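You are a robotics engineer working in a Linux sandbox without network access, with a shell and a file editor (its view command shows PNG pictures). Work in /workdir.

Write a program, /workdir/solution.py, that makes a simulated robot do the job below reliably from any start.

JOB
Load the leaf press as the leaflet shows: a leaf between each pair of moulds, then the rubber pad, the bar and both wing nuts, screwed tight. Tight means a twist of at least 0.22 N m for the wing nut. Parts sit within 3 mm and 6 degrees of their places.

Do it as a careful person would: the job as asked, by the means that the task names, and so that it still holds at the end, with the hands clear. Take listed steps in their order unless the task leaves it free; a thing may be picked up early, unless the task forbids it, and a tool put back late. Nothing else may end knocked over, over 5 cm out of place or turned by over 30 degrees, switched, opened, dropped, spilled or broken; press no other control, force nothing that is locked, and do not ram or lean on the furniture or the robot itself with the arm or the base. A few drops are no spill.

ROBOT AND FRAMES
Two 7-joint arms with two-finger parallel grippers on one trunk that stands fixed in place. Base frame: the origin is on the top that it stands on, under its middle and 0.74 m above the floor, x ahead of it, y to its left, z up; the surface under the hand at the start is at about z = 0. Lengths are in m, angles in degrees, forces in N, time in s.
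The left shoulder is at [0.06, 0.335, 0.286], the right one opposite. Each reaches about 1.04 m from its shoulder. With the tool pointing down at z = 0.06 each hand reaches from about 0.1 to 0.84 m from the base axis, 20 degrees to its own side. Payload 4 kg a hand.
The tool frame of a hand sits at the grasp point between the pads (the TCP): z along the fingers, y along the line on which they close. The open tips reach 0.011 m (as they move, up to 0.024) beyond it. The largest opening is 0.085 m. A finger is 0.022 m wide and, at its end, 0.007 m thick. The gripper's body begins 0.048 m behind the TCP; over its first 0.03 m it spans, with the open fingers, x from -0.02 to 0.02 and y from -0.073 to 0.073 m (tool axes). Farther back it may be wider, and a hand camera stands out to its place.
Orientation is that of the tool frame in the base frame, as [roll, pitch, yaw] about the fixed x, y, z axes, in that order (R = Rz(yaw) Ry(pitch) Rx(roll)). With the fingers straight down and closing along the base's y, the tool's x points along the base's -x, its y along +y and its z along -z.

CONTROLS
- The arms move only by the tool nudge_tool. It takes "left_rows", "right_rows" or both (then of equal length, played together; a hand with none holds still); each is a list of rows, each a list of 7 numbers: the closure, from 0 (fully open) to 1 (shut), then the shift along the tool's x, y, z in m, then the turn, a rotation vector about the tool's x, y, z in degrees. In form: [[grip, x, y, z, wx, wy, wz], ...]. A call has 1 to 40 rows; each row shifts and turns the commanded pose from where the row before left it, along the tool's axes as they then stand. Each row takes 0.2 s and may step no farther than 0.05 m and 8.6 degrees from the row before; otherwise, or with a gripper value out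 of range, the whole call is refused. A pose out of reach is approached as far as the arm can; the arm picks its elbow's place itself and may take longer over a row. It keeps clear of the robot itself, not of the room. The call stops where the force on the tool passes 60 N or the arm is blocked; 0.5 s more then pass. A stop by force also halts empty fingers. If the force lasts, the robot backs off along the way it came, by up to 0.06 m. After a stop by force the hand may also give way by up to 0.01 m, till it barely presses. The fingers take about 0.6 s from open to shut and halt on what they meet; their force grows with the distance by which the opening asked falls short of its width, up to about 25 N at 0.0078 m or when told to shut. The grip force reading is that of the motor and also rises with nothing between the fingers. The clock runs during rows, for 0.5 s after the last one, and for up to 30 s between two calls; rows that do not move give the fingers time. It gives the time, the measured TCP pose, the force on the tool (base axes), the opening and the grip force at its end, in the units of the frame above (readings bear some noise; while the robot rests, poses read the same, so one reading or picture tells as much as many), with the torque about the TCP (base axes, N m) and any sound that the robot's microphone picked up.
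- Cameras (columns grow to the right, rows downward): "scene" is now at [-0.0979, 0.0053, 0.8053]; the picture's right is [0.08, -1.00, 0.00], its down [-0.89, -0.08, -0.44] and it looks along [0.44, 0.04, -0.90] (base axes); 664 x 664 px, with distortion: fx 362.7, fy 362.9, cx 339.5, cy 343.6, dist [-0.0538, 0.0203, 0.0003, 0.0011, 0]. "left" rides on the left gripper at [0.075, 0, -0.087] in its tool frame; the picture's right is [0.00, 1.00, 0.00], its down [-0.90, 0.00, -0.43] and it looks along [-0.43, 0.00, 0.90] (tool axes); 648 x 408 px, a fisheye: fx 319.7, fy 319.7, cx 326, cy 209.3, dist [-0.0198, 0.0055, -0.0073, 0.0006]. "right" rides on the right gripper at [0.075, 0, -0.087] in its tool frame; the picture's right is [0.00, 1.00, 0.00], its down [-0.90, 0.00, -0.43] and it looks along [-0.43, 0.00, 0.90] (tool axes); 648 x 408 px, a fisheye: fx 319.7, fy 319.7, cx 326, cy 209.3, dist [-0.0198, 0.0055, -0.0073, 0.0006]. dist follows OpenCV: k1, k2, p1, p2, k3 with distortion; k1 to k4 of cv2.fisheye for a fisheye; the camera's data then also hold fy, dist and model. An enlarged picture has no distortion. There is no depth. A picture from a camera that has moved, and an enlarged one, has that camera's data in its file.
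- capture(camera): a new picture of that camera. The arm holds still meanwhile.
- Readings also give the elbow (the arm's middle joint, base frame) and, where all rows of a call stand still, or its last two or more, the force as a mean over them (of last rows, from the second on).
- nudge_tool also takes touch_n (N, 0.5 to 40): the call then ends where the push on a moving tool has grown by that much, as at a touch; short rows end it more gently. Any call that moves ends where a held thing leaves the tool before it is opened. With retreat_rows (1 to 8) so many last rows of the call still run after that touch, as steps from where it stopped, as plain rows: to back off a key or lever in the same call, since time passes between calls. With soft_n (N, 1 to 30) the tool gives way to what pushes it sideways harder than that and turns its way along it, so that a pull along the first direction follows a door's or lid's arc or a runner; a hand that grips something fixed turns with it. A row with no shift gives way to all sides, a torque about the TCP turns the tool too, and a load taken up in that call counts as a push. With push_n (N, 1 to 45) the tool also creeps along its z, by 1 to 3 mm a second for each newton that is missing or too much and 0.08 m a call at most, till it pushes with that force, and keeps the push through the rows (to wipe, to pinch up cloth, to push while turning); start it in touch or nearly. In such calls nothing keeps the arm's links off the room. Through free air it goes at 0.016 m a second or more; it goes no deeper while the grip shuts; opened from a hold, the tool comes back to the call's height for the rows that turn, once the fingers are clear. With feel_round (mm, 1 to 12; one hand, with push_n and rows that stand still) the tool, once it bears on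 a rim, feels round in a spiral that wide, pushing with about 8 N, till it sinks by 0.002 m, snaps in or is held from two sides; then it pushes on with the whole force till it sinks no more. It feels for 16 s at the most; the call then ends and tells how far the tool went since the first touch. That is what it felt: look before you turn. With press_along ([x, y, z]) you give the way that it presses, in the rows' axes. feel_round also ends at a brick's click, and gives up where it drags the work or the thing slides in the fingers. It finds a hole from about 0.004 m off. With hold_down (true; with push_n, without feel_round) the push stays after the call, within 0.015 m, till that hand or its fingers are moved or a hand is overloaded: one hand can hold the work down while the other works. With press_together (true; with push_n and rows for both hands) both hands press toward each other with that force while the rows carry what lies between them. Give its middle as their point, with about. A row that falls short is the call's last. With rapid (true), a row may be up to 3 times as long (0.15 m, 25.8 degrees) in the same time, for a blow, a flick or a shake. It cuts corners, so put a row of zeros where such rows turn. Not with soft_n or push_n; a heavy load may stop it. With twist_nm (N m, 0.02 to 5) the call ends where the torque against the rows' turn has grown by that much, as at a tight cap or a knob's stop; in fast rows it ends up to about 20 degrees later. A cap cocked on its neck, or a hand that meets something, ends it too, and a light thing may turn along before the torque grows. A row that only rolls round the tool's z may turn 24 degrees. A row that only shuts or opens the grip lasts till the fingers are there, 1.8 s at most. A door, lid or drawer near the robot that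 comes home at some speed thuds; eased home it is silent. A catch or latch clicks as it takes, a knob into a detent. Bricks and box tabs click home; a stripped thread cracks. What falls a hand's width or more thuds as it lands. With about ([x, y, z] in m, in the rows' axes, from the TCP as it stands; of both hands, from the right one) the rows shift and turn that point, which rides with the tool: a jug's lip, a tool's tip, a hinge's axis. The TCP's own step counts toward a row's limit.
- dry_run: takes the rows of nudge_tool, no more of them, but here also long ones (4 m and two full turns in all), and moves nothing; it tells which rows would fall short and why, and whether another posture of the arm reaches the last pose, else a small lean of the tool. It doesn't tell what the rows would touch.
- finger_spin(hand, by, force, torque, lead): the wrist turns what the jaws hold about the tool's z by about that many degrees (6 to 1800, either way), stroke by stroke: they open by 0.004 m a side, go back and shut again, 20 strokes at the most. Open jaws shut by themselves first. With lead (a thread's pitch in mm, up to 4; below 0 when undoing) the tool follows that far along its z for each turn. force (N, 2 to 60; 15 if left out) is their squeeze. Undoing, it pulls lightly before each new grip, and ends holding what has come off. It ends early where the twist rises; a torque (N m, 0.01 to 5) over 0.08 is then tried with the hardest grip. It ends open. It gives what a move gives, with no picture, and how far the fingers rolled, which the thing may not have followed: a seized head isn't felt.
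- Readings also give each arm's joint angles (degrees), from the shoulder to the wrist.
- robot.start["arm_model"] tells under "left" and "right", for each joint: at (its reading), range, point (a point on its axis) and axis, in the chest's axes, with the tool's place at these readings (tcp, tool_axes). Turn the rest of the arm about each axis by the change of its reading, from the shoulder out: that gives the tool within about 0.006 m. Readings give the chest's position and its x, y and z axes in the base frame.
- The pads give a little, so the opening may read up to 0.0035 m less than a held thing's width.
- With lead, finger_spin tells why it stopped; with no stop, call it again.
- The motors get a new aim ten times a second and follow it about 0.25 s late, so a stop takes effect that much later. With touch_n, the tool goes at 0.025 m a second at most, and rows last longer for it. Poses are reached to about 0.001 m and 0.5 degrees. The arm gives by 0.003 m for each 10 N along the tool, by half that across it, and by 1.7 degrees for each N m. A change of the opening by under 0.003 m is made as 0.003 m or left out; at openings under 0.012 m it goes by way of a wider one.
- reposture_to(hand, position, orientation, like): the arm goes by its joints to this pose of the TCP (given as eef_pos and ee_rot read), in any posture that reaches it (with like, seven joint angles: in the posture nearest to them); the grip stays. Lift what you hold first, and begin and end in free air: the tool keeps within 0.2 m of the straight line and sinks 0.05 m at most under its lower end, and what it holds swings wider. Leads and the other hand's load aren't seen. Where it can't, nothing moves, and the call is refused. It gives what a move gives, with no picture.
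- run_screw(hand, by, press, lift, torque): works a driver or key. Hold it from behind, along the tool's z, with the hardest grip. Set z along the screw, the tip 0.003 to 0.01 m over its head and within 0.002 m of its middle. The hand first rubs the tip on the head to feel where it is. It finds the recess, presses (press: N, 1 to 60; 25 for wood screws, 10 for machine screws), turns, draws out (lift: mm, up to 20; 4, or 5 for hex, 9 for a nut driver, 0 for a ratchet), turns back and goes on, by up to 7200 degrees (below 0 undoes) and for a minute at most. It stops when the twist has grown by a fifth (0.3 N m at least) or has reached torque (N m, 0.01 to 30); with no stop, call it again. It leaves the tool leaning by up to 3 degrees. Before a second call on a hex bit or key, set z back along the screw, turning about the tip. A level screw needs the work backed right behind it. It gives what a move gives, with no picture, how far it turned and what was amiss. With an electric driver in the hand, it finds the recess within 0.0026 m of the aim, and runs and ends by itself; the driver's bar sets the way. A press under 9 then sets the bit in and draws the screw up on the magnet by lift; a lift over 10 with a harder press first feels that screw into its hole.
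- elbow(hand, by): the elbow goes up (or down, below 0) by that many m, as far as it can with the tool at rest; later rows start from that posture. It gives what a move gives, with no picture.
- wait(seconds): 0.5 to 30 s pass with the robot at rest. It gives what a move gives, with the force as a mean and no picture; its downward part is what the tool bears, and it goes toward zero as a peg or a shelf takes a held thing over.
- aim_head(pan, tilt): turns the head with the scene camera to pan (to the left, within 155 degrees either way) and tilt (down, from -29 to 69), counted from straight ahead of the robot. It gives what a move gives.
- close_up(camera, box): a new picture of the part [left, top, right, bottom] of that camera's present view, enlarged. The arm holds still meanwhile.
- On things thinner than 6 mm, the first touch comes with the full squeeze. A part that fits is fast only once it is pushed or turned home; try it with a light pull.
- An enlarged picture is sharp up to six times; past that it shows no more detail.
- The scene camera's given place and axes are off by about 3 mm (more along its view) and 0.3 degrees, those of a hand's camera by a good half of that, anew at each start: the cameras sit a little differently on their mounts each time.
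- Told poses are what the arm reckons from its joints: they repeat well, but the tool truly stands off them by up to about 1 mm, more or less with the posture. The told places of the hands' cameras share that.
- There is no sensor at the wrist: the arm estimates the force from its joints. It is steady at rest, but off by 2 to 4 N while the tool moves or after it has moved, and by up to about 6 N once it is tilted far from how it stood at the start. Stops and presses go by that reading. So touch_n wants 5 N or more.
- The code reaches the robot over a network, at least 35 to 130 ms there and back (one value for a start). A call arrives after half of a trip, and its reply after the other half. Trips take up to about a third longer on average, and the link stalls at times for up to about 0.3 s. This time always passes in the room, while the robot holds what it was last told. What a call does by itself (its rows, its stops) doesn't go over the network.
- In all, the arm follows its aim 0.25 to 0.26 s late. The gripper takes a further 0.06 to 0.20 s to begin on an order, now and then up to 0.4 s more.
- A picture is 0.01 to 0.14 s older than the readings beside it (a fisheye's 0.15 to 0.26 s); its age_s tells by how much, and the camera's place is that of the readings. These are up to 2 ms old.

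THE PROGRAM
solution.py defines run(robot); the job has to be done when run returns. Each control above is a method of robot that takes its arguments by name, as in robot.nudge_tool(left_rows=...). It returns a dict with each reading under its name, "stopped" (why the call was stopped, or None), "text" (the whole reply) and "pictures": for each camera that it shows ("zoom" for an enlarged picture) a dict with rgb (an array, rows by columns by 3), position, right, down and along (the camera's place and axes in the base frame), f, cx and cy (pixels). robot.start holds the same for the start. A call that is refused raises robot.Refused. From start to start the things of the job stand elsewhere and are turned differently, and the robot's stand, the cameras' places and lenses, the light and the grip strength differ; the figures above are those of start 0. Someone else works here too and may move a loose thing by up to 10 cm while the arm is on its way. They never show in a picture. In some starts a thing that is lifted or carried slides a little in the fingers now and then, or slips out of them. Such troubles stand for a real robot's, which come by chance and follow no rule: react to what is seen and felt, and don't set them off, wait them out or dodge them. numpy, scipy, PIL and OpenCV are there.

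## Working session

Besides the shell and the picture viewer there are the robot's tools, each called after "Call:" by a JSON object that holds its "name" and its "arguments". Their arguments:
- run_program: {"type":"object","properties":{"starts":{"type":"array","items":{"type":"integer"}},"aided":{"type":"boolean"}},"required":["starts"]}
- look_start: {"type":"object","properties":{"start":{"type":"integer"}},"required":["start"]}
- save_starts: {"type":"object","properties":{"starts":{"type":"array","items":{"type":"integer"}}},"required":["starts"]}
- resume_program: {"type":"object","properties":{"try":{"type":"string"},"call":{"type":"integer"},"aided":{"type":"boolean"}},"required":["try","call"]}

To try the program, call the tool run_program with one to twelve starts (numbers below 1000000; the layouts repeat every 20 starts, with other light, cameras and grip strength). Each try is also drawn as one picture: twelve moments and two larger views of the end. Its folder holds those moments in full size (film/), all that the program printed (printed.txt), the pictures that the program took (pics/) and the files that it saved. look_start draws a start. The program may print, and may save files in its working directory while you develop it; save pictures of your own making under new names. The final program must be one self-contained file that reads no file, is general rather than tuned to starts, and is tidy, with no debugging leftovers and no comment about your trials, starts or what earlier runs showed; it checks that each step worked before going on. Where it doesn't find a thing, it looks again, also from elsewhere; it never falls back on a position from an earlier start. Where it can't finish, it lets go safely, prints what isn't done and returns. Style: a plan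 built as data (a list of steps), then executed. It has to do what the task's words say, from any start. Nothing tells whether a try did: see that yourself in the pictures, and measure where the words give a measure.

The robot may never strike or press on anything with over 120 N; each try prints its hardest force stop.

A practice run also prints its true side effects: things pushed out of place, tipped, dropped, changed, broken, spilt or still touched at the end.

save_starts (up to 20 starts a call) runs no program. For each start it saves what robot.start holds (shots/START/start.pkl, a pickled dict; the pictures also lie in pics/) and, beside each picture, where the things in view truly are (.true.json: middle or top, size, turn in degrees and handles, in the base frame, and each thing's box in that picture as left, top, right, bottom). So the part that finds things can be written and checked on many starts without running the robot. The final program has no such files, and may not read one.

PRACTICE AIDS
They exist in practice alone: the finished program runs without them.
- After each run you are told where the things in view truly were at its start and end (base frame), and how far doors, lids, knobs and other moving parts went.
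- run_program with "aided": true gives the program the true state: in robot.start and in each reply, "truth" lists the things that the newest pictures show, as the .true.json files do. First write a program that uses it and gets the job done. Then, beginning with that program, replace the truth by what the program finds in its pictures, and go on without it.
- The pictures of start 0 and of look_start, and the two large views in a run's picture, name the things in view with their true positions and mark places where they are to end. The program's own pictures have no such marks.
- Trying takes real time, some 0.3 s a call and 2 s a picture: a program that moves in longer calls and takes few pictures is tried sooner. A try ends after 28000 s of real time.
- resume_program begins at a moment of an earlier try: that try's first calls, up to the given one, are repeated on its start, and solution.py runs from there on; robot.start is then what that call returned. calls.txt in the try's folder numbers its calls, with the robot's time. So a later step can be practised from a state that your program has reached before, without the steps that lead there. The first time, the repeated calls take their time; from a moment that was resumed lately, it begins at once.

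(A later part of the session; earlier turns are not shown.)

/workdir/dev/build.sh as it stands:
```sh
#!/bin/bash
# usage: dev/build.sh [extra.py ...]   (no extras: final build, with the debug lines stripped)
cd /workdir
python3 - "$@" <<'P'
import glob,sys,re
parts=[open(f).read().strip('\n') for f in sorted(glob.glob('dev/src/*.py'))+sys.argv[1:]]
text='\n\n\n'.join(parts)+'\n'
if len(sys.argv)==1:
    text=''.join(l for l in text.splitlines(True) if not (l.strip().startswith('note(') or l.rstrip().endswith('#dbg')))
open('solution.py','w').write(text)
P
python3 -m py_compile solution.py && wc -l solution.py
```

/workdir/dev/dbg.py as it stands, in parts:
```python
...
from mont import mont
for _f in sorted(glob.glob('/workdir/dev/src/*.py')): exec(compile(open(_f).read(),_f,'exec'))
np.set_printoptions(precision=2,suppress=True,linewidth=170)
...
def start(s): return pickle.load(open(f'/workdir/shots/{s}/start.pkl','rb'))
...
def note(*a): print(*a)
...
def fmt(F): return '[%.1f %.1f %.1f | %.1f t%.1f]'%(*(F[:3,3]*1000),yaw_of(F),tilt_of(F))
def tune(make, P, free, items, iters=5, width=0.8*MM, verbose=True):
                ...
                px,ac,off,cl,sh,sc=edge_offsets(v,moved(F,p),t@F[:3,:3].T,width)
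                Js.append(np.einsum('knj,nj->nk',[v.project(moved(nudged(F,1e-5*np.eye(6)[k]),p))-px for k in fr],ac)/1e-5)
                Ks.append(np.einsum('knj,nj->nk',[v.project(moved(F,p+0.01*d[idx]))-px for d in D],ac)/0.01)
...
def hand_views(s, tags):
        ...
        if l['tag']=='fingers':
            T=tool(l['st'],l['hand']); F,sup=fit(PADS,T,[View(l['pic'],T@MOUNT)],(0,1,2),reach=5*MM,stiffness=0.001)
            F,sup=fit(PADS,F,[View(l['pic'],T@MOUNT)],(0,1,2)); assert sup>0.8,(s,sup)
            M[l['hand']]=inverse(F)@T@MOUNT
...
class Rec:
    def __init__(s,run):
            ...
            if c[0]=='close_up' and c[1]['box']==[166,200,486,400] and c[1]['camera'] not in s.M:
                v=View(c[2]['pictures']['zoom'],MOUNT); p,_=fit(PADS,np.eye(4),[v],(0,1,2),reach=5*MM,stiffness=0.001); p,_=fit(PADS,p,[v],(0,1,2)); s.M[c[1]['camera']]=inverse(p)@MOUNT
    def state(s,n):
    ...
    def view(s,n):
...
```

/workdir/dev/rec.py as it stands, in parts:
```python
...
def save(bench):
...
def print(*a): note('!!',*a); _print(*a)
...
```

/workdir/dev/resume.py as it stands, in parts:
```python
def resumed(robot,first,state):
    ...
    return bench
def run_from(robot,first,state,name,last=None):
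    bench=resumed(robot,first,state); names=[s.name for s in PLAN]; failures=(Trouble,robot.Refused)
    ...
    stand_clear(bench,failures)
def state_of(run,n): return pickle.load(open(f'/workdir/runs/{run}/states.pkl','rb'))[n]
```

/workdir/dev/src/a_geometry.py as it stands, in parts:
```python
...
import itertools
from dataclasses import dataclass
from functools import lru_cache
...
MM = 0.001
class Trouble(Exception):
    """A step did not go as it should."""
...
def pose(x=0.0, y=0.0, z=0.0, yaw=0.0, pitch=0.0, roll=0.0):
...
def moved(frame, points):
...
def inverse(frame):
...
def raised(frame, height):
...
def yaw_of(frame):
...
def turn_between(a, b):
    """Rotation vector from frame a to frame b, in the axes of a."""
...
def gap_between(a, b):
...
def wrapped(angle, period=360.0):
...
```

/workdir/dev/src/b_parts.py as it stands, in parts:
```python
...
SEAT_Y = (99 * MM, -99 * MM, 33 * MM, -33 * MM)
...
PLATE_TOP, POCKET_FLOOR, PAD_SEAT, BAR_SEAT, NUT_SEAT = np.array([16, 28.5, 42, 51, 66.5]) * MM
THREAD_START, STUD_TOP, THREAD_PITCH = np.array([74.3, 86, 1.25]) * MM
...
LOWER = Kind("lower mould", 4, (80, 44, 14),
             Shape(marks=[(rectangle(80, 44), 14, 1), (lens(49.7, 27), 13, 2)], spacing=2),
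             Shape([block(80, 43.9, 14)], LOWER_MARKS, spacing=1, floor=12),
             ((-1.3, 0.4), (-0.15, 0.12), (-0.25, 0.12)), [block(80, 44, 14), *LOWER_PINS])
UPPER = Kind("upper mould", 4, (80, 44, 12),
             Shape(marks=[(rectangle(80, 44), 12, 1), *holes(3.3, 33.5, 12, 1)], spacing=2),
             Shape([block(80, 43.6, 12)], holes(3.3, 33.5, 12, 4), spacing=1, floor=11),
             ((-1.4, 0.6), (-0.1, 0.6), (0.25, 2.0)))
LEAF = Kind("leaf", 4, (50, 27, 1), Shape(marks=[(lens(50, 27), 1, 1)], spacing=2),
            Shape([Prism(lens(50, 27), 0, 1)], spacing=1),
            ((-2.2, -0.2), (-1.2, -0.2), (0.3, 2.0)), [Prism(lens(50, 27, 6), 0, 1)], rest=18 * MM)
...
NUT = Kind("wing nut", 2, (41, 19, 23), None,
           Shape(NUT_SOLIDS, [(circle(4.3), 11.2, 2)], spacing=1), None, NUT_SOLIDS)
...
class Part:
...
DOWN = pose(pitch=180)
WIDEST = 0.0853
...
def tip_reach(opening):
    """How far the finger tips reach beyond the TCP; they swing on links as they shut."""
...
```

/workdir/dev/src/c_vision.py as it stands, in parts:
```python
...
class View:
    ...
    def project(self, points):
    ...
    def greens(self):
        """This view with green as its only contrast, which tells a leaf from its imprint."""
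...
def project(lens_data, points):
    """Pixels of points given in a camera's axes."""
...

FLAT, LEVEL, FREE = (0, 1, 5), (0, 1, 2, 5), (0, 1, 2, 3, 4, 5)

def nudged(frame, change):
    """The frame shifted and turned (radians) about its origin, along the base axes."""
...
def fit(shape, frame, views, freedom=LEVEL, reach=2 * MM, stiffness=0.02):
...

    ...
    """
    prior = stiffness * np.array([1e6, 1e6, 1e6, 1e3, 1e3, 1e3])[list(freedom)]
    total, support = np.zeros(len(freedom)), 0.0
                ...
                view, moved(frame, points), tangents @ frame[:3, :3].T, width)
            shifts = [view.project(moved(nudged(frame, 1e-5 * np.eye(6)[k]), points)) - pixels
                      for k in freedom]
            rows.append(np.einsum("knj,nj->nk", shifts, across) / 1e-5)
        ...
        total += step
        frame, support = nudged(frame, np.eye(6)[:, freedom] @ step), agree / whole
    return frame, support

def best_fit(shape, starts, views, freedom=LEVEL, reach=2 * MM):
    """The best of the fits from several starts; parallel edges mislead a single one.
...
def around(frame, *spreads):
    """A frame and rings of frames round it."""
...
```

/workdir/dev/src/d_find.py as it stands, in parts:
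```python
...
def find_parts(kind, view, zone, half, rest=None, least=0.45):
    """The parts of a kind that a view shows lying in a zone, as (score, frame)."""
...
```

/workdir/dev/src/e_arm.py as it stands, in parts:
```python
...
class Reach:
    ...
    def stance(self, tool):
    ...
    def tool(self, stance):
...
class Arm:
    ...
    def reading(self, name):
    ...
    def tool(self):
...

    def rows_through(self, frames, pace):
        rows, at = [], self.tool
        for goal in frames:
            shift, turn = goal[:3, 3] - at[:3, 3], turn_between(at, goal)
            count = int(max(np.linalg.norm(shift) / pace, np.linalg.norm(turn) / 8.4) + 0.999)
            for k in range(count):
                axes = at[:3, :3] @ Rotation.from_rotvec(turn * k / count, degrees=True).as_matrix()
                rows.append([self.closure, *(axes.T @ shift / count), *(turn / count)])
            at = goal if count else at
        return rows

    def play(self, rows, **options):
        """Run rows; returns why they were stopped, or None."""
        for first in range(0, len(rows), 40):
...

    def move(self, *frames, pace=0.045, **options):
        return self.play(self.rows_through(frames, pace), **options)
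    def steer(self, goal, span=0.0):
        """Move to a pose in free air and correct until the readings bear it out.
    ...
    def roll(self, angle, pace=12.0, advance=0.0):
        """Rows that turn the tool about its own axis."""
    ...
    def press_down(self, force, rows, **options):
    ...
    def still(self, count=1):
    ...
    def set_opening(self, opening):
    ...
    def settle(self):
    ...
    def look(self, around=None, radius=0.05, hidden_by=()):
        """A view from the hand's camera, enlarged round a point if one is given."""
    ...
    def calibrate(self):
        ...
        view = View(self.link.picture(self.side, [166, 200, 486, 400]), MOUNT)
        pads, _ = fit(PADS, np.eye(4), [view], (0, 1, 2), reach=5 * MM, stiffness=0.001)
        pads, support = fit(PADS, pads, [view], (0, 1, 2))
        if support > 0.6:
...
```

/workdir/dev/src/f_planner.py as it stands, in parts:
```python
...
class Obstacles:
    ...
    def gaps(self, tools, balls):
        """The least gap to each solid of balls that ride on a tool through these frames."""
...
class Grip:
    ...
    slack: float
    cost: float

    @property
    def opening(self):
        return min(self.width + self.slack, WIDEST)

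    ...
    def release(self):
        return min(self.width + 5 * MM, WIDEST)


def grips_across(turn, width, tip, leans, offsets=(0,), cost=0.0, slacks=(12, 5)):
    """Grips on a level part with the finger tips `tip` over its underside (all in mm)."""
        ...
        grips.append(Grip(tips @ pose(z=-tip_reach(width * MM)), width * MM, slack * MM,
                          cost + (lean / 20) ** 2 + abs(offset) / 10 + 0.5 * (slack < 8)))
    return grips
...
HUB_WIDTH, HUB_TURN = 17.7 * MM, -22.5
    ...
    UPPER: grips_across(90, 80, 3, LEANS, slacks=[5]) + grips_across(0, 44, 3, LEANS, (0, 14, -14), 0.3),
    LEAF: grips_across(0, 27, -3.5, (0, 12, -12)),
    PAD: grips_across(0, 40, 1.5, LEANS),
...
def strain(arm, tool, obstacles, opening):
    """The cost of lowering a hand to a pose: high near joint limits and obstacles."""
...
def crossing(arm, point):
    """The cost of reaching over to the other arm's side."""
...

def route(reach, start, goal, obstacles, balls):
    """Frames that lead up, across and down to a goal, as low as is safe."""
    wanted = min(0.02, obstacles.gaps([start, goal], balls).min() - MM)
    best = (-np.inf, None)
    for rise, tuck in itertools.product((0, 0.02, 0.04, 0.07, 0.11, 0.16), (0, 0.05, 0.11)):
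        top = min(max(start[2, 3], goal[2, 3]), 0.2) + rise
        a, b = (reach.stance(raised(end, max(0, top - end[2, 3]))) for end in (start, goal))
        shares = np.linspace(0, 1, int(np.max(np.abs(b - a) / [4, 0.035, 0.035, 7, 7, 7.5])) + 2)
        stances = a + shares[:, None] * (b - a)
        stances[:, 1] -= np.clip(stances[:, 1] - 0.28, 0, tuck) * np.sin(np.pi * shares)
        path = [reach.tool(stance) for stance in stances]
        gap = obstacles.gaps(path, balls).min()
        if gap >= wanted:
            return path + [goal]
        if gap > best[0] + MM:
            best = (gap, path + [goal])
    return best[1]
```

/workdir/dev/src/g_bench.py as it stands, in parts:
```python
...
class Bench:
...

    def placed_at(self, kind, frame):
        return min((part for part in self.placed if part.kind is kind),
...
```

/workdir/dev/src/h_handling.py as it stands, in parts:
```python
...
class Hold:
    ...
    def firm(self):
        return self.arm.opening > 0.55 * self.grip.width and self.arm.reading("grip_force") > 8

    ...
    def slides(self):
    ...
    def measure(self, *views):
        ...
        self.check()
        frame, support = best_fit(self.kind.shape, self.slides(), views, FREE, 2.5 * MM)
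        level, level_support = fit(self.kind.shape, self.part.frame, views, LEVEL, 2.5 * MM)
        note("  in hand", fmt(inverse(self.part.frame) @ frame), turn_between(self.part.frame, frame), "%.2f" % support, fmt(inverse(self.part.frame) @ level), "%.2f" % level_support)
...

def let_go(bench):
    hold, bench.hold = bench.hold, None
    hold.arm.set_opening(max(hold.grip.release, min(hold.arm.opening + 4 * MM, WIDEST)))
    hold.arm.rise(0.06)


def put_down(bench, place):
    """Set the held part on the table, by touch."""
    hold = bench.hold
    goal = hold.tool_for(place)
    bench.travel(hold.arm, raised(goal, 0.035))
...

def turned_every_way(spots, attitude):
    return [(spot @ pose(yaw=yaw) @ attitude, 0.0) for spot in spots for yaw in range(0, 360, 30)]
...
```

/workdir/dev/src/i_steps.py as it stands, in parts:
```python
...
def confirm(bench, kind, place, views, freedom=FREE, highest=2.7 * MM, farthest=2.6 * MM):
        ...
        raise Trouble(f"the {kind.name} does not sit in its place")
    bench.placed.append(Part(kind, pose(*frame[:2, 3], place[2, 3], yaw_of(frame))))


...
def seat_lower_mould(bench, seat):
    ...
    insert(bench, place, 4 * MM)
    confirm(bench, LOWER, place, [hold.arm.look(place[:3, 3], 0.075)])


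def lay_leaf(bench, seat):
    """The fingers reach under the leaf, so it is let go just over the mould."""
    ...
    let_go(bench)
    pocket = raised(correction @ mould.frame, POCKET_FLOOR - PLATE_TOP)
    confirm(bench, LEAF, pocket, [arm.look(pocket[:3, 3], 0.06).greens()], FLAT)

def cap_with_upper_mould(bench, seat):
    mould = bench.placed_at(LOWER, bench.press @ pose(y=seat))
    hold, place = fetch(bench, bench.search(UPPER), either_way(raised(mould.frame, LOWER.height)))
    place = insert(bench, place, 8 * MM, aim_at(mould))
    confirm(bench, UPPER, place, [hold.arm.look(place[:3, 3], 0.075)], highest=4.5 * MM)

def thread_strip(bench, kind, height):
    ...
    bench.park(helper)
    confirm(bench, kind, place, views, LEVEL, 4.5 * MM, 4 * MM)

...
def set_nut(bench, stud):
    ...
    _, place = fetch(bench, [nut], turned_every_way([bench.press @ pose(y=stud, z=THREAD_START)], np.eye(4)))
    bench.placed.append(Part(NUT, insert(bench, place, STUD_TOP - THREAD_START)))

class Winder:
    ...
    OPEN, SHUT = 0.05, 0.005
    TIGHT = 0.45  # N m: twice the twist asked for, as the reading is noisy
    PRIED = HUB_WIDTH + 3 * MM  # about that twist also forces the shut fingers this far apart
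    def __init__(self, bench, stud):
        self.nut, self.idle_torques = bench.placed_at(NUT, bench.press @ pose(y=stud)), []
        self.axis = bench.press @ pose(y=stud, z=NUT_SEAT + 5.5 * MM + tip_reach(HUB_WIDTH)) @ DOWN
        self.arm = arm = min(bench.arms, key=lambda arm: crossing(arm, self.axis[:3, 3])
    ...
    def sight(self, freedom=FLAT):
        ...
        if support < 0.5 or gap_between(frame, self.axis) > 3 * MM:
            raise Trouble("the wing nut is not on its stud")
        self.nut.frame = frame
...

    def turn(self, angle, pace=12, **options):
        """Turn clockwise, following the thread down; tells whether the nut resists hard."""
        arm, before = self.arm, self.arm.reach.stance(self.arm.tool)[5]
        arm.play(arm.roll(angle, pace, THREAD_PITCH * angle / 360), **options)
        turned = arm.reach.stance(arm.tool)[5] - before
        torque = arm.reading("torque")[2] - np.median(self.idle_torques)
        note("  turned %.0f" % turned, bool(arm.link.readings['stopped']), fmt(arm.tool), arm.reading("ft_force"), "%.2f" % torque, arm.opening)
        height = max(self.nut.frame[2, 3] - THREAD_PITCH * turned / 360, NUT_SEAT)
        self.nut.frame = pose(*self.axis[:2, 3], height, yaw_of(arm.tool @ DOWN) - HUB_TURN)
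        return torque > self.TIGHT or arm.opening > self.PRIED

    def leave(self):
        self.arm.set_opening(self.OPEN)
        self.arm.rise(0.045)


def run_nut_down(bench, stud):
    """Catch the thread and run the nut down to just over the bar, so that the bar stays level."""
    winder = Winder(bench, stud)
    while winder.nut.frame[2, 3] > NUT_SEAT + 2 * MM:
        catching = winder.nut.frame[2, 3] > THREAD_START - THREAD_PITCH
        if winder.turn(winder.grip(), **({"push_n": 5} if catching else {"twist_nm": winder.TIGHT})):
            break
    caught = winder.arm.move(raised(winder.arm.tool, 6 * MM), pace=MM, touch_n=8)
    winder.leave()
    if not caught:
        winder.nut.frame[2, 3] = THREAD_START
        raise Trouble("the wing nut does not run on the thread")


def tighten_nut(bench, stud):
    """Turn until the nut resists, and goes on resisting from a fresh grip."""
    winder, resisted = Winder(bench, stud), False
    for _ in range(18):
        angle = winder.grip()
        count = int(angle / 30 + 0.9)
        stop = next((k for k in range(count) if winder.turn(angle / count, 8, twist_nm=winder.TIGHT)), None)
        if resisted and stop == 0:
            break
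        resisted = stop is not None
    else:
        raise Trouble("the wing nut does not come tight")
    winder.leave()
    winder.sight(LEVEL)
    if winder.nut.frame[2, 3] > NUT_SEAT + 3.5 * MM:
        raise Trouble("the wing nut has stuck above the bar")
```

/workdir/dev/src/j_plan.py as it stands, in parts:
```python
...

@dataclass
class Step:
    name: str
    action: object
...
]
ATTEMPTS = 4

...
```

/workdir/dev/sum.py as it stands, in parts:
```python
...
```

```bash
cd /workdir; python3 - <<'E'
def edit(p,*pairs):
    p='dev/src/'+p; s=open(p).read()
    for a,b in pairs:
        if isinstance(a,tuple): a=s[s.index(a[0]):s.index(a[1]) if a[1] else None]
        assert a in s,a
        s=s.replace(a,b)
    open(p,'w').write(s)
open('/workdir/dev/ed.py','w').write('''def edit(p,*pairs):
    p='/workdir/dev/src/'+p; s=open(p).read()
    for a,b in pairs:
        if isinstance(a,tuple):
            i=s.index(a[0]); a=s[i:s.index(a[1],i) if a[1] else None]
        assert a in s,a
        s=s.replace(a,b)
    open(p,'w').write(s)
''')
edit('c_vision.py',
 ('FLAT, LEVEL, FREE = (0, 1, 5), (0, 1, 2, 5), (0, 1, 2, 3, 4, 5)','''# The ways in which a thing may move in a fit: rows of a shift and a turn, in the base axes.
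FREE = np.eye(6)
FLAT, LEVEL, SHIFT = FREE[[0, 1, 5]], FREE[[0, 1, 2, 5]], FREE[:3]'''),
 ('prior = stiffness * np.array([1e6, 1e6, 1e6, 1e3, 1e3, 1e3])[list(freedom)]','prior = stiffness * freedom ** 2 @ [1e6, 1e6, 1e6, 1e3, 1e3, 1e3]'),
 ('''            shifts = [view.project(moved(nudged(frame, 1e-5 * np.eye(6)[k]), points)) - pixels
                      for k in freedom]''','''            shifts = [view.project(moved(nudged(frame, 1e-5 * way), points)) - pixels for way in freedom]'''),
 ('nudged(frame, np.eye(6)[:, freedom] @ step)','nudged(frame, step @ freedom)'))
edit('e_arm.py',('[view], (0, 1, 2), reach','[view], SHIFT, reach'),('[view], (0, 1, 2))','[view], SHIFT)'),
 (('    def rows_through(','    def play('),'''    def rows_through(self, frames, pace):
        """Rows that lead through these frames; a frame given twice is a pause."""
        rows, at = [], self.tool
        for goal in frames:
            shift, turn = goal[:3, 3] - at[:3, 3], turn_between(at, goal)
            count = 1 + int(max(np.linalg.norm(shift) / pace, np.linalg.norm(turn) / 8.4))
            for k in range(count):
                axes = at[:3, :3] @ Rotation.from_rotvec(turn * k / count, degrees=True).as_matrix()
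                rows.append([self.closure, *(axes.T @ shift / count), *(turn / count)])
            at = goal
        return rows

'''),('pace=0.045, **options','pace=0.036, **options'))
edit('f_planner.py',(('def route(',None),'''def route(reach, start, goal, obstacles, balls):
    """Frames that lead up, across and down to a goal, as low as is safe, pausing at the corners."""
    best = (-np.inf, None)
    for rise, tuck in itertools.product((0, 0.02, 0.04, 0.06, 0.09, 0.12, 0.16), (0, 0.05, 0.11)):
        top = min(max(start[2, 3], goal[2, 3]), 0.2) + rise
        a, b = (reach.stance(raised(end, max(0, top - end[2, 3]))) for end in (start, goal))
        shares = np.linspace(0, 1, 3 * int(np.max(np.abs(b - a) / [3.5, 0.03, 0.03, 7, 7, 7.5])) + 4)
        stances = a + shares[:, None] * (b - a)
        stances[:, 1] -= np.clip(stances[:, 1] - 0.28, 0, tuck) * np.sin(np.pi * shares)
        path = [reach.tool(stance) for stance in stances]
        gap = obstacles.gaps(path, balls).min()
        if gap > best[0] + MM:
            best = (gap, [path[0], *path[::3], path[-1], goal])
        if gap > 0.02:
            break
    return best[1]
'''))
edit('h_handling.py',
 ('''        frame, support = best_fit(self.kind.shape, self.slides(), views, FREE, 2.5 * MM)
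''','''        swivel = np.vstack([LEVEL, [0, 0, 0, *self.arm.tool[:3, 1]]])
        frame, support = best_fit(self.kind.shape, self.slides(), views, swivel, 2.5 * MM))
'''.replace('MM))','MM)')),
 (('def let_go(','def put_down('),'''def let_go(bench):
    hold, bench.hold = bench.hold, None
    if hold.kind is LEAF:
        hold.arm.set_opening(hold.arm.opening + RELEASE)
    else:
        hold.arm.set_opening(max(hold.grip.release, min(hold.arm.opening + 4 * MM, WIDEST)))
    hold.arm.rise(0.06)


'''))
edit('i_steps.py',
 (('    def turn(self','    def leave('),'''    def turn(self, angle, pace=12, **options):
        """Turn clockwise, following the thread down; tells whether the nut resists hard."""
        arm, before = self.arm, self.arm.reach.stance(self.arm.tool)[5]
        stopped = arm.play(arm.roll(angle, pace, THREAD_PITCH * angle / 360), **options)
        turned = arm.reach.stance(arm.tool)[5] - before
        note("  turned %.0f" % turned, bool(stopped), fmt(arm.tool), arm.reading("ft_force"), "%.2f" % (arm.reading("torque")[2] - np.median(self.idle_torques)), arm.opening)
        height = max(self.nut.frame[2, 3] - THREAD_PITCH * turned / 360, NUT_SEAT)
        self.nut.frame = pose(*self.axis[:2, 3], height, yaw_of(arm.tool @ DOWN) - HUB_TURN)
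        return bool(stopped) or self.loaded

    @property
    def loaded(self):
        twist = self.arm.reading("torque")[2] - np.median(self.idle_torques)
        return twist > self.TIGHT or self.arm.opening > self.PRIED

    def withstands(self):
        """Lean on the nut a degree or so at a time; tells whether it bears the twist at rest."""
        for _ in range(8):
            if self.loaded:
                self.arm.settle()
                if self.loaded:
                    return True
            self.turn(1.3)
        return False

'''),
 (('def tighten_nut(',None),'''def tighten_nut(bench, stud):
    """Turn until the nut withstands the twist, and again from a fresh grip."""
    winder, proofs = Winder(bench, stud), 0
    for _ in range(20):
        angle = winder.grip() - 20
        count = int(angle / 40) + 1
        resists = any(winder.turn(angle / count, 8, twist_nm=winder.TIGHT) for _ in range(count))
        proofs = proofs + 1 if resists and winder.withstands() else 0
        if proofs == 2:
            break
    else:
        raise Trouble("the wing nut does not come tight")
    winder.leave()
    winder.sight(LEVEL)
    if winder.nut.frame[2, 3] > NUT_SEAT + 3.5 * MM:
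        raise Trouble("the wing nut has stuck above the bar")
'''),('TIGHT = 0.45  # N m: twice','TIGHT = 0.5  # N m: over twice'))
E
sed -i 's/(0,1,2),reach/SHIFT,reach/g; s/\[v\],(0,1,2))/[v],SHIFT)/g; s/@MOUNT)\],(0,1,2))/@MOUNT)],SHIFT)/; s/nudged(F,1e-5\*np.eye(6)\[k\])/nudged(F,1e-5*k)/' dev/dbg.py
cat > dev/x9.py <<'E'
RELEASE=1.6*MM
def run(robot):
    S=pickle.load(open('/workdir/runs/018_start22/states.pkl','rb'))
    bench=resumed(robot,'018_start22',S[115])
    for y in SEAT_Y:
        try: lay_leaf(bench,y)
        except Trouble as t: print(t)
E
python3 -c "
import pickle
for s in (22,24,25,29): print(s,list(pickle.load(open('/workdir/runs/01%d_start%d/states.pkl'%(7 if s==25 else 8,s),'rb')))[:6])"; dev/build.sh dev/resume.py dev/x9.py dev/rec.py
```

```text
22 [25, 46, 65, 86, 115, 177]
24 [23, 43, 64, 90, 110, 133]
25 [23, 60, 84, 108, 137, 160]
29 [25, 45, 67, 91, 131, 154]
1696 solution.py
```

Call:
{"name": "resume_program", "arguments": {"try": "018_start22", "call": 115}}

```text
start 22: the program ran to its end; ended at 330 s after 100 calls; force stops 0; side effects: none; picture: runs/019_start22/film.png
truly, at the start (base frame, m): lower mould middle [0.218, 0.324, 0.011], turned -87.0 degrees; leaf blank middle [0.433, 0.418, 0.019], turned -90.0 degrees; upper mould middle [0.118, -0.159, 0.006], turned -27.0 degrees; lower mould middle [0.186, 0.432, 0.011], turned -92.0 degrees; leaf blank middle [0.433, 0.362, 0.019], turned -90.0 degrees; upper mould middle [0.225, -0.191, 0.006], turned -51.0 degrees; lower mould middle [0.33, 0.332, 0.011], turned -104.0 degrees; leaf blank middle [0.433, 0.306, 0.019], turned -90.0 degrees; upper mould middle [0.331, -0.186, 0.006], turned -86.0 degrees; lower mould middle [0.34, 0.427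, 0.011], turned -71.0 degrees; leaf blank middle [0.433, 0.25, 0.019], turned -90.0 degrees; upper mould middle [0.263, -0.29, 0.006], turned -71.0 degrees; rubber pad middle [0.16, 0.121, 0.005], turned -77.0 degrees; press bar middle [0.397, 0.036, 0.008], turned -96.0 degrees; wing nut middle [0.47, -0.218, 0.012], turned 12.0 degrees; wing nut middle [0.345, -0.299, 0.01], turned 94.0 degrees
truly, at the end (base frame, m): lower mould middle [0.288, 0.108, 0.027], turned -90.0 degrees; leaf blank middle [0.288, 0.107, 0.029], turned -90.0 degrees; upper mould middle [0.118, -0.159, 0.006], turned -27.0 degrees; lower mould middle [0.288, 0.042, 0.027], turned -90.0 degrees; leaf blank middle [0.288, -0.024, 0.029], turned -89.0 degrees; upper mould middle [0.225, -0.191, 0.006], turned -51.0 degrees; lower mould middle [0.288, -0.025, 0.027], turned 91.0 degrees; leaf blank middle [0.288, 0.173, 0.029], turned 90.0 degrees; upper mould middle [0.331, -0.186, 0.006], turned -86.0 degrees; lower mould middle [0.288, 0.173, 0.027], turned 90.0 degrees; leaf blank middle [0.288, 0.041, 0.029], turned 91.0 degrees; upper mould middle [0.263, -0.29, 0.006], turned -71.0 degrees; rubber pad middle [0.16, 0.121, 0.005], turned -77.0 degrees; press bar middle [0.397, 0.036, 0.008], turned -96.0 degrees; wing nut middle [0.47, -0.218, 0.012], turned 12.0 degrees; wing nut middle [0.345, -0.299, 0.01], turned 94.0 degrees
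```

```bash
cd /workdir; grep 'placed\|lowered' runs/019_start22/log.txt; n=$(grep -m1 lowered runs/019_start22/log.txt | cut -c1-3); python3 dev/calls.py 019_start22 $((n)) $((n+2)) | cut -c1-130; python3 dev/calls.py 019_start22 1 20 | cut -c1-110
```

```text
 19   lowered [0.23 0.26 0.15] [0.5, -0.6, -1.0]
 23   placed [-0.6 0.4 0.0 | 0.2 t0.0] corner 0.0 0.98
 50   lowered [-0.08 -0.13  0.65] [3.6, -1.2, -1.0]
 54   placed [-0.4 1.0 0.0 | 0.2 t0.0] corner 0.0 0.98
 73   lowered [-0.17 -0.02  0.2 ] [1.5, -0.1, 1.5]
 77   placed [-0.0 -0.6 0.0 | -0.2 t0.0] corner 0.0 0.98
 96   lowered [ 0.08 -0.16 -0.04] [2.3, 0.4, 1.0]
100   placed [-0.3 0.3 0.0 | 0.6 t0.0] corner 0.0 0.98
19 nudge_t l [288.5 170.3 56.6 | -0.7 t6.8] o26.6 gf44 [0.5, -0.6, -1.0] tz0.04 n1 g0.82 aim [288.4 169.8 56.5 | -0.5 t7.0] {} 
20 nudge_t l [288.5 170.3 56.6 | -0.7 t6.8] o28.4 gf0 [0.6, -0.6, -1.1] tz0.04 n2 g0.67 aim [288.5 170.3 56.6 | -0.7 t6.8] {} 
21 nudge_t l [287.7 170.6 116.6 | -0.8 t6.8] o28.4 gf0 [1.2, -1.6, -0.6] tz0.09 n5 g0.67 aim [288.5 170.3 116.6 | -0.7 t6.8] {} 
1 nudge_t l [432.1 305.5 99.4 | -178.8 t0.2] o39.6 gf0 [1.3, -0.1, 1.1] tz0.07 n14 g0.54 aim [432.1 305.5 98.7
2 wait l [432.0 305.2 99.4 | -178.8 t0.2] o39.6 gf0 [1.4, -0.1, 1.2] tz0.07  
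3 close_u l [432.0 305.2 99.4 | -178.8 t0.2] o39.6 gf0 [1.4, -0.1, 1.2] tz0.07  
4 nudge_t l [432.4 305.5 63.8 | 179.9 t0.2] o39.6 gf0 [2.0, -2.2, 0.3] tz0.03 n3 g0.54 aim [432.5 305.7 63.7 |
5 nudge_t l [433.1 306.3 38.5 | -180.0 t0.2] o39.6 gf0 [1.1, -1.0, 0.9] tz0.27 n7 g0.54 aim [432.5 305.7 38.7 
6 wait l [433.3 306.2 39.0 | -180.0 t0.2] o39.6 gf0 [1.0, -0.8, 1.0] tz0.27  
7 close_u l [433.3 306.2 39.0 | -180.0 t0.2] o39.6 gf0 [1.0, -0.8, 1.0] tz0.27  
8 nudge_t l [433.3 306.3 39.0 | 179.5 t0.2] o26.6 gf45 [-0.4, 0.1, 1.4] tz0.17 n2 g0.82 aim [433.3 306.2 39.0 
9 nudge_t l [432.4 306.5 74.2 | 179.5 t0.2] o26.6 gf45 [2.1, 0.4, -1.6] tz-0.01 n4 g0.82 aim [433.3 306.3 74.0
10 wait l [432.4 306.6 73.8 | 179.5 t0.2] o26.6 gf44 [2.0, 0.3, -1.7] tz-0.01  
11 nudge_t l [300.2 174.8 137.5 | 12.7 t6.3] o26.6 gf44 [3.0, -1.2, 0.3] tz0.05 n40 g0.82 aim [299.2 175.8 137
12 nudge_t l [287.7 170.4 97.1 | -0.7 t6.8] o26.6 gf44 [2.3, -1.2, 1.8] tz0.13 n6 g0.82 aim [288.0 169.5 97.8 
13 wait l [287.4 169.4 97.8 | -0.7 t6.8] o26.6 gf44 [2.1, 0.0, 0.2] tz0.11  
14 close_u l [287.4 169.4 97.8 | -0.7 t6.8] o26.6 gf44 [2.1, 0.0, 0.2] tz0.11  
15 nudge_t l [288.7 170.4 62.4 | -0.7 t6.8] o26.6 gf44 [0.2, 0.3, 1.7] tz0.19 n3 g0.82 aim [288.3 170.0 62.5 |
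16 nudge_t l [288.8 170.1 56.7 | -0.2 t6.9] o26.6 gf44 [0.9, -0.2, 2.9] tz0.25 n4 g0.82 aim [288.3 170.0 56.5 
17 nudge_t l [287.6 170.2 55.9 | -0.2 t6.8] o26.6 gf44 [2.9, -0.5, 1.3] tz0.13 n1 g0.82 aim [288.3 170.0 56.5 
18 nudge_t l [288.6 169.1 56.5 | -0.7 t7.3] o26.6 gf44 [0.8, -0.2, -0.8] tz0.10 n1 g0.82 aim [288.1 170.1 56.3
19 nudge_t l [288.5 170.3 56.6 | -0.7 t6.8] o26.6 gf44 [0.5, -0.6, -1.0] tz0.04 n1 g0.82 aim [288.4 169.8 56.5
20 nudge_t l [288.5 170.3 56.6 | -0.7 t6.8] o28.4 gf0 [0.6, -0.6, -1.1] tz0.04 n2 g0.67 aim [288.5 170.3 56.6 
```

```bash
cd /workdir; cat > dev/x10.py <<'E'
RELEASE=1.6*MM
def run(robot):
    S=pickle.load(open('/workdir/runs/018_start22/states.pkl','rb'))
    bench=resumed(robot,'018_start22',S[115])
    spot=pose(0.33,0.36,0,0)
    hold,place=fetch(bench,bench.parts(LEAF),either_way(raised(spot,0.0045)))
    arm=hold.arm; put_down(bench,place); leaf=Part(LEAF,pose(*place[:2,3],0,yaw_of(place)))
    tool=lambda w,z=0: leaf.frame@pose(z=z,yaw=yaw_of(inverse(leaf.frame)@arm.tool@DOWN)//90*0+round(yaw_of(inverse(leaf.frame)@arm.tool@DOWN)/180)*180)@DOWN@pose(z=-tip_reach(w))
    def see(tag):
        arm.settle(); v=arm.look(leaf.middle,0.06).greens()
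        f,s=best_fit(LEAF.shape,around(leaf.frame,3*MM,7*MM),[v],FLAT,3*MM); note(tag,fmt(inverse(leaf.frame)@f),'%.2f'%s)
        if s>0.6: leaf.frame=f
        return s
    arm.set_opening(0.05); see('dropped')
    # drag
    arm.set_opening(0.0); arm.steer(tool(0,0.006))
    arm.move(tool(0,-0.002),pace=MM,touch_n=6); note('touch',fmt(inverse(tool(0))@arm.tool),arm.reading('ft_force'))
    arm.move(raised(arm.tool,-1*MM)); note('press',fmt(inverse(tool(0))@arm.tool),arm.reading('ft_force'))
    t0=arm.tool; arm.move(leaf.frame@pose(0.004,0.005,0,10)@inverse(leaf.frame)@t0,pace=MM); note('dragged',fmt(inverse(t0)@arm.tool),arm.reading('ft_force'))
    arm.rise(0.05); arm.set_opening(0.05); see('after drag')
    for close,push in ((0.0262,0),(0.0255,1),(0.024,2),(0.015,2)):
        arm.set_opening(0.033); arm.steer(tool(0.033,0.006))
        arm.move(tool(0.033,-0.003),pace=MM,touch_n=6); note('touch',fmt(inverse(tool(0.033))@arm.tool),arm.reading('ft_force'))
        if push: arm.move(raised(arm.tool,-push*MM),pace=MM)
        arm.set_opening(close); note('closed',close,arm.opening,arm.reading('grip_force'),fmt(inverse(tool(0.027))@arm.tool),arm.reading('ft_force'))
        arm.look(leaf.middle,0.04)
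        arm.rise(0.03); note('lifted',arm.opening,arm.reading('grip_force'))
        see('after pinch')
        arm.move(tool(0.027,0.004),pace=0.005); arm.set_opening(0.04); arm.rise(0.04); see('released')
E
dev/build.sh dev/resume.py dev/x10.py dev/rec.py
```

```text
1718 solution.py
```

Call:
{"name": "resume_program", "arguments": {"try": "018_start22", "call": 115}}

```text
start 22: the program ran to its end; ended at 316 s after 111 calls; force stops 0; side effects: none; picture: runs/020_start22/film.png
truly, at the start (base frame, m): lower mould middle [0.218, 0.324, 0.011], turned -87.0 degrees; leaf blank middle [0.433, 0.418, 0.019], turned -90.0 degrees; upper mould middle [0.118, -0.159, 0.006], turned -27.0 degrees; lower mould middle [0.186, 0.432, 0.011], turned -92.0 degrees; leaf blank middle [0.433, 0.362, 0.019], turned -90.0 degrees; upper mould middle [0.225, -0.191, 0.006], turned -51.0 degrees; lower mould middle [0.33, 0.332, 0.011], turned -104.0 degrees; leaf blank middle [0.433, 0.306, 0.019], turned -90.0 degrees; upper mould middle [0.331, -0.186, 0.006], turned -86.0 degrees; lower mould middle [0.34, 0.427, 0.011], turned -71.0 degrees; leaf blank middle [0.433, 0.25, 0.019], turned -90.0 degrees; upper mould middle [0.263, -0.29, 0.006], turned -71.0 degrees; rubber pad middle [0.16, 0.121, 0.005], turned -77.0 degrees; press bar middle [0.397, 0.036, 0.008], turned -96.0 degrees; wing nut middle [0.47, -0.218, 0.012], turned 12.0 degrees; wing nut middle [0.345, -0.299, 0.01], turned 94.0 degrees
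truly, at the end (base frame, m): lower mould middle [0.288, 0.108, 0.027], turned -90.0 degrees; leaf blank middle [0.433, 0.418, 0.019], turned -90.0 degrees; upper mould middle [0.118, -0.159, 0.006], turned -27.0 degrees; lower mould middle [0.288, 0.042, 0.027], turned -90.0 degrees; leaf blank middle [0.433, 0.362, 0.019], turned -90.0 degrees; upper mould middle [0.225, -0.191, 0.006], turned -51.0 degrees; lower mould middle [0.288, -0.025, 0.027], turned 91.0 degrees; leaf blank middle [0.334, 0.366, 0.001], turned -81.0 degrees; upper mould middle [0.331, -0.186, 0.006], turned -86.0 degrees; lower mould middle [0.288, 0.173, 0.027], turned 90.0 degrees; leaf blank middle [0.433, 0.25, 0.019], turned -90.0 degrees; upper mould middle [0.263, -0.29, 0.006], turned -71.0 degrees; rubber pad middle [0.16, 0.121, 0.005], turned -77.0 degrees; press bar middle [0.397, 0.036, 0.008], turned -96.0 degrees; wing nut middle [0.47, -0.218, 0.012], turned 12.0 degrees; wing nut middle [0.345, -0.299, 0.01], turned 94.0 degrees
```

```bash
cd /workdir; tail -n +5 runs/020_start22/log.txt | cut -c1-150
```

```text
 26 dropped [0.8 0.6 0.0 | 0.8 t0.0] 0.99
 34 touch [-0.4 0.4 -0.7 | 0.2 t0.0] [1.0, -1.8, -0.7]
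 35 press [-0.4 0.4 -0.6 | 0.2 t0.0] [0.6, -2.0, 1.6]
 36 dragged [4.3 -5.3 -0.1 | -10.0 t0.2] [0.0, -3.0, 2.2]
 41 after drag [3.6 4.6 0.0 | 8.8 t0.0] 0.99
 44 touch [0.9 0.0 0.4 | 0.1 t0.1] [2.2, -1.0, 1.5]
 45 closed 0.0262 0.0263 0.1 [1.2 -0.0 0.3 | 0.1 t0.2] [1.3, -0.3, 4.0]
 48 lifted 0.0263 0.0
 50 after pinch [-0.2 -0.5 0.0 | -0.4 t0.0] 0.99
 56 released [0.0 -0.1 0.0 | -0.0 t0.0] 0.99
 63 touch [-0.1 0.5 0.6 | -0.1 t0.1] [2.2, -0.5, 1.6]
 65 closed 0.0255 0.0256 0.3 [0.7 0.8 0.1 | -0.1 t0.3] [1.2, -0.3, 4.5]
 68 lifted 0.0256 0.2
 70 after pinch [-0.2 -0.1 0.0 | 0.1 t0.0] 0.99
 76 released [0.2 0.0 0.0 | -0.1 t0.0] 0.99
 80 touch [-0.2 0.1 0.5 | -0.0 t0.0] [0.6, -0.3, 0.8]
 82 closed 0.024 0.0241 0.8 [0.2 -1.0 -0.4 | 0.2 t0.2] [1.0, 0.8, 7.5]
 85 lifted 0.0238 0.2
 87 after pinch [0.0 0.4 0.0 | -0.4 t0.0] 0.98
 93 released [-0.1 0.0 0.0 | 0.0 t0.0] 0.98
 98 touch [-0.1 -0.2 0.5 | -0.1 t0.1] [1.2, -1.0, -0.6]
100 closed 0.015 0.0122 0.8 [1.1 -0.3 -0.9 | -0.1 t0.1] [0.9, 0.8, 9.5]
103 lifted 0.0155 0.0
105 after pinch [-0.3 0.8 0.0 | -0.1 t0.0] 0.99
111 released [0.1 0.1 0.0 | 0.1 t0.0] 0.98
```

```bash
cd /workdir
python3 - <<'E'
exec(open('/workdir/dev/ed.py').read())
edit('f_planner.py',
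 ('''    cost: float

    @property
    def opening(self):''','''    cost: float
    leeway: float = 5 * MM

    @property
    def opening(self):'''),
 ('min(self.width + 5 * MM, WIDEST)','min(self.width + self.leeway, WIDEST)'),
 ('cost=0.0, slacks=(12, 5)):','cost=0.0, slacks=(12, 5), leeway=5):'),
 ('0.5 * (slack < 8)))','0.5 * (slack < 8), leeway * MM))'),
 ('grips_across(0, 27, -3.5, (0, 12, -12))','grips_across(0, 27, -3.5, (0, 12, -12), leeway=1.6)'))
edit('h_handling.py',
 (('    if hold.kind is LEAF:\n        hold.arm.set_opening','    hold.arm.rise(0.06)'),'''    hold.arm.set_opening(hold.arm.opening + hold.grip.leeway)
'''),
 ('def turned_every_way(','''def drag(bench, leaf, goal):
    """Slide a leaf along under the shut finger tips."""
    obstacles = bench.obstacles(but=leaf)
    touches = [pose(z=LEAF.height, yaw=yaw) @ DOWN @ pose(z=-tip_reach(0)) for yaw in range(0, 360, 90)]
    arm, touch, cost = min(
        ((arm, touch, crossing(arm, leaf.middle)
          + sum(strain(arm, raised(end @ touch, 4 * MM), obstacles, 0.0) for end in (leaf.frame, goal)))
         for arm in bench.arms for touch in touches), key=lambda option: option[2])
    if cost == np.inf:
        raise Trouble("no finger can get at the leaf")
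    arm.closure = 1.0
    bench.travel(arm, raised(leaf.frame @ touch, 0.04))
    arm.steer(raised(leaf.frame @ touch, 7 * MM))
    arm.move(raised(leaf.frame @ touch, -3 * MM), pace=MM, touch_n=6)
    arm.press_down(6, arm.still(3) + arm.rows_through([goal @ inverse(leaf.frame) @ arm.tool], 1.5 * MM))
    arm.rise(0.06)
    arm.set_opening(0.04)
    arm.settle()
    leaf.frame = goal
    return arm


def turned_every_way('''))
edit('i_steps.py',
 ('''    bench.placed.append(Part(kind, pose(*frame[:2, 3], place[2, 3], yaw_of(frame))))
''','''    return bench.record(kind, pose(*frame[:2, 3], place[2, 3], yaw_of(frame)))
'''),
 ('    confirm(bench, LOWER','    return confirm(bench, LOWER'),('    confirm(bench, UPPER','    return confirm(bench, UPPER'),('    confirm(bench, kind, place, views, LEVEL','    return confirm(bench, kind, place, views, LEVEL'),
 ('def lay_leaf(','''def centre_leaf(bench, mould, arm):
    """See how the leaf lies on a mould, and slide it into the pocket if it is not there."""
    for _ in range(4):
        view = arm.look(mould.middle, 0.06)
        pocket = raised(aim_at(mould)(view) @ mould.frame, POCKET_FLOOR - PLATE_TOP)
        found = [frame for _, frame in find_parts(LEAF, view, pocket, 0.035, rest=0.0)]
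        frame, support = best_fit(LEAF.shape, found + around(pocket, 3 * MM), [view.greens()], FLAT)
        turn = wrapped(yaw_of(frame) - yaw_of(pocket), 180)
        note("  leaf", fmt(inverse(pocket) @ frame), "%.2f" % support)
        if support < 0.55:
            raise Trouble("the leaf is not on its mould")
        if gap_between(pocket, frame) < 1.7 * MM and abs(turn) < 3.5:
            return bench.record(LEAF, frame)
        arm = drag(bench, Part(LEAF, frame), pose(*pocket[:3, 3], yaw=yaw_of(frame) - turn))
    raise Trouble("the leaf does not stay in its pocket")


def lay_leaf('''),
 (('    pocket = raised(correction @','\n\ndef cap_with'),'    return centre_leaf(bench, mould, arm)\n'),
 ('    bench.placed.append(Part(NUT, insert(bench, place, STUD_TOP - THREAD_START)))','    return bench.record(NUT, insert(bench, place, STUD_TOP - THREAD_START))'),
 ('''        raise Trouble("the wing nut does not run on the thread")
''','''        raise Trouble("the wing nut does not run on the thread")
    return winder.nut
'''),
 ('''        raise Trouble("the wing nut has stuck above the bar")
''','''        raise Trouble("the wing nut has stuck above the bar")
    return winder.nut
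'''),
 ('''            raise Trouble("the wing nut is not on its stud")''','''            self.bench.placed.remove(self.nut)
            raise Trouble("the wing nut is not on its stud")'''),
 ('''        self.nut, self.idle_torques = bench.placed_at(NUT, bench.press @ pose(y=stud)), []
''','''        self.bench, self.idle_torques = bench, []
        self.nut = bench.placed_at(NUT, bench.press @ pose(y=stud))
'''))
edit('g_bench.py',('    def placed_at(','''    def record(self, kind, frame):
        self.placed.append(Part(kind, frame))
        return self.placed[-1]

    def placed_at('''))
edit('j_plan.py',(('@dataclass','    name: str'),'@dataclass(frozen=True)\nclass Step:\n    """Its action returns the part that it has put in place, if any."""\n'),
(('ATTEMPTS = ',None),'''ATTEMPTS = 7


def pending(bench, results):
    """The steps that are not done, or whose part has since left its place."""
    return [step for step in PLAN if step not in results or results[step] not in (None, *bench.placed)]


def execute(bench, results, failures):
    """Work through the plan, taking stock anew after any trouble."""
    attempts, troubled = Counter(), False
    while steps := pending(bench, results):
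        step = steps[0]
        if attempts[step] == ATTEMPTS:
            break
        try:
            if troubled:
                recover(bench)
            else:
                note(step.name)
                results[step] = step.action(bench, *step.arguments)
                save(bench)  #dbg
            troubled = False
        except failures as trouble:
            print(f"{step.name}: {trouble}")
            attempts[step] += 1
            troubled = True


def run(robot):
    bench, results, failures = Bench(robot), {}, (Trouble, robot.Refused)
    execute(bench, results, failures)
    try:
        clear_hands(bench)
    except failures as trouble:
        print(f"clearing the hands: {trouble}")
    undone = [step.name for step in pending(bench, results)]
    print("Not done: " + "; ".join(undone) if undone else "The press is loaded and both wing nuts are tight.")
'''))
edit('a_geometry.py',('from dataclasses','from collections import Counter\nfrom dataclasses'))
E
sed -i 's/^ATTEMPTS = 7/ATTEMPTS = 4/' dev/src/j_plan.py
python3 - <<'E'
s=open('/workdir/dev/resume.py').read()
i=s.index('def run_from'); j=s.index('def state_of')
s=s[:i]+'''def run_from(robot,first,state,name,last=None,troubled=False):
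    bench=resumed(robot,first,state); names=[s.name for s in PLAN]; failures=(Trouble,robot.Refused)
    if last: del PLAN[names.index(last)+1:]
    results={}
    for step in PLAN[:names.index(name)]:
        kind={seat_lower_mould:LOWER,lay_leaf:LEAF,cap_with_upper_mould:UPPER,set_nut:NUT,run_nut_down:NUT,tighten_nut:NUT}.get(step.action)
        results[step]=bench.placed_at(kind,bench.press@pose(y=step.arguments[0])) if kind else None
    execute(bench,results,failures); clear_hands(bench); print('left:',len(pending(bench,results)))
'''+s[j:]
open('/workdir/dev/resume.py','w').write(s)
E
dev/build.sh dev/rec.py
```

```text
1723 solution.py
```

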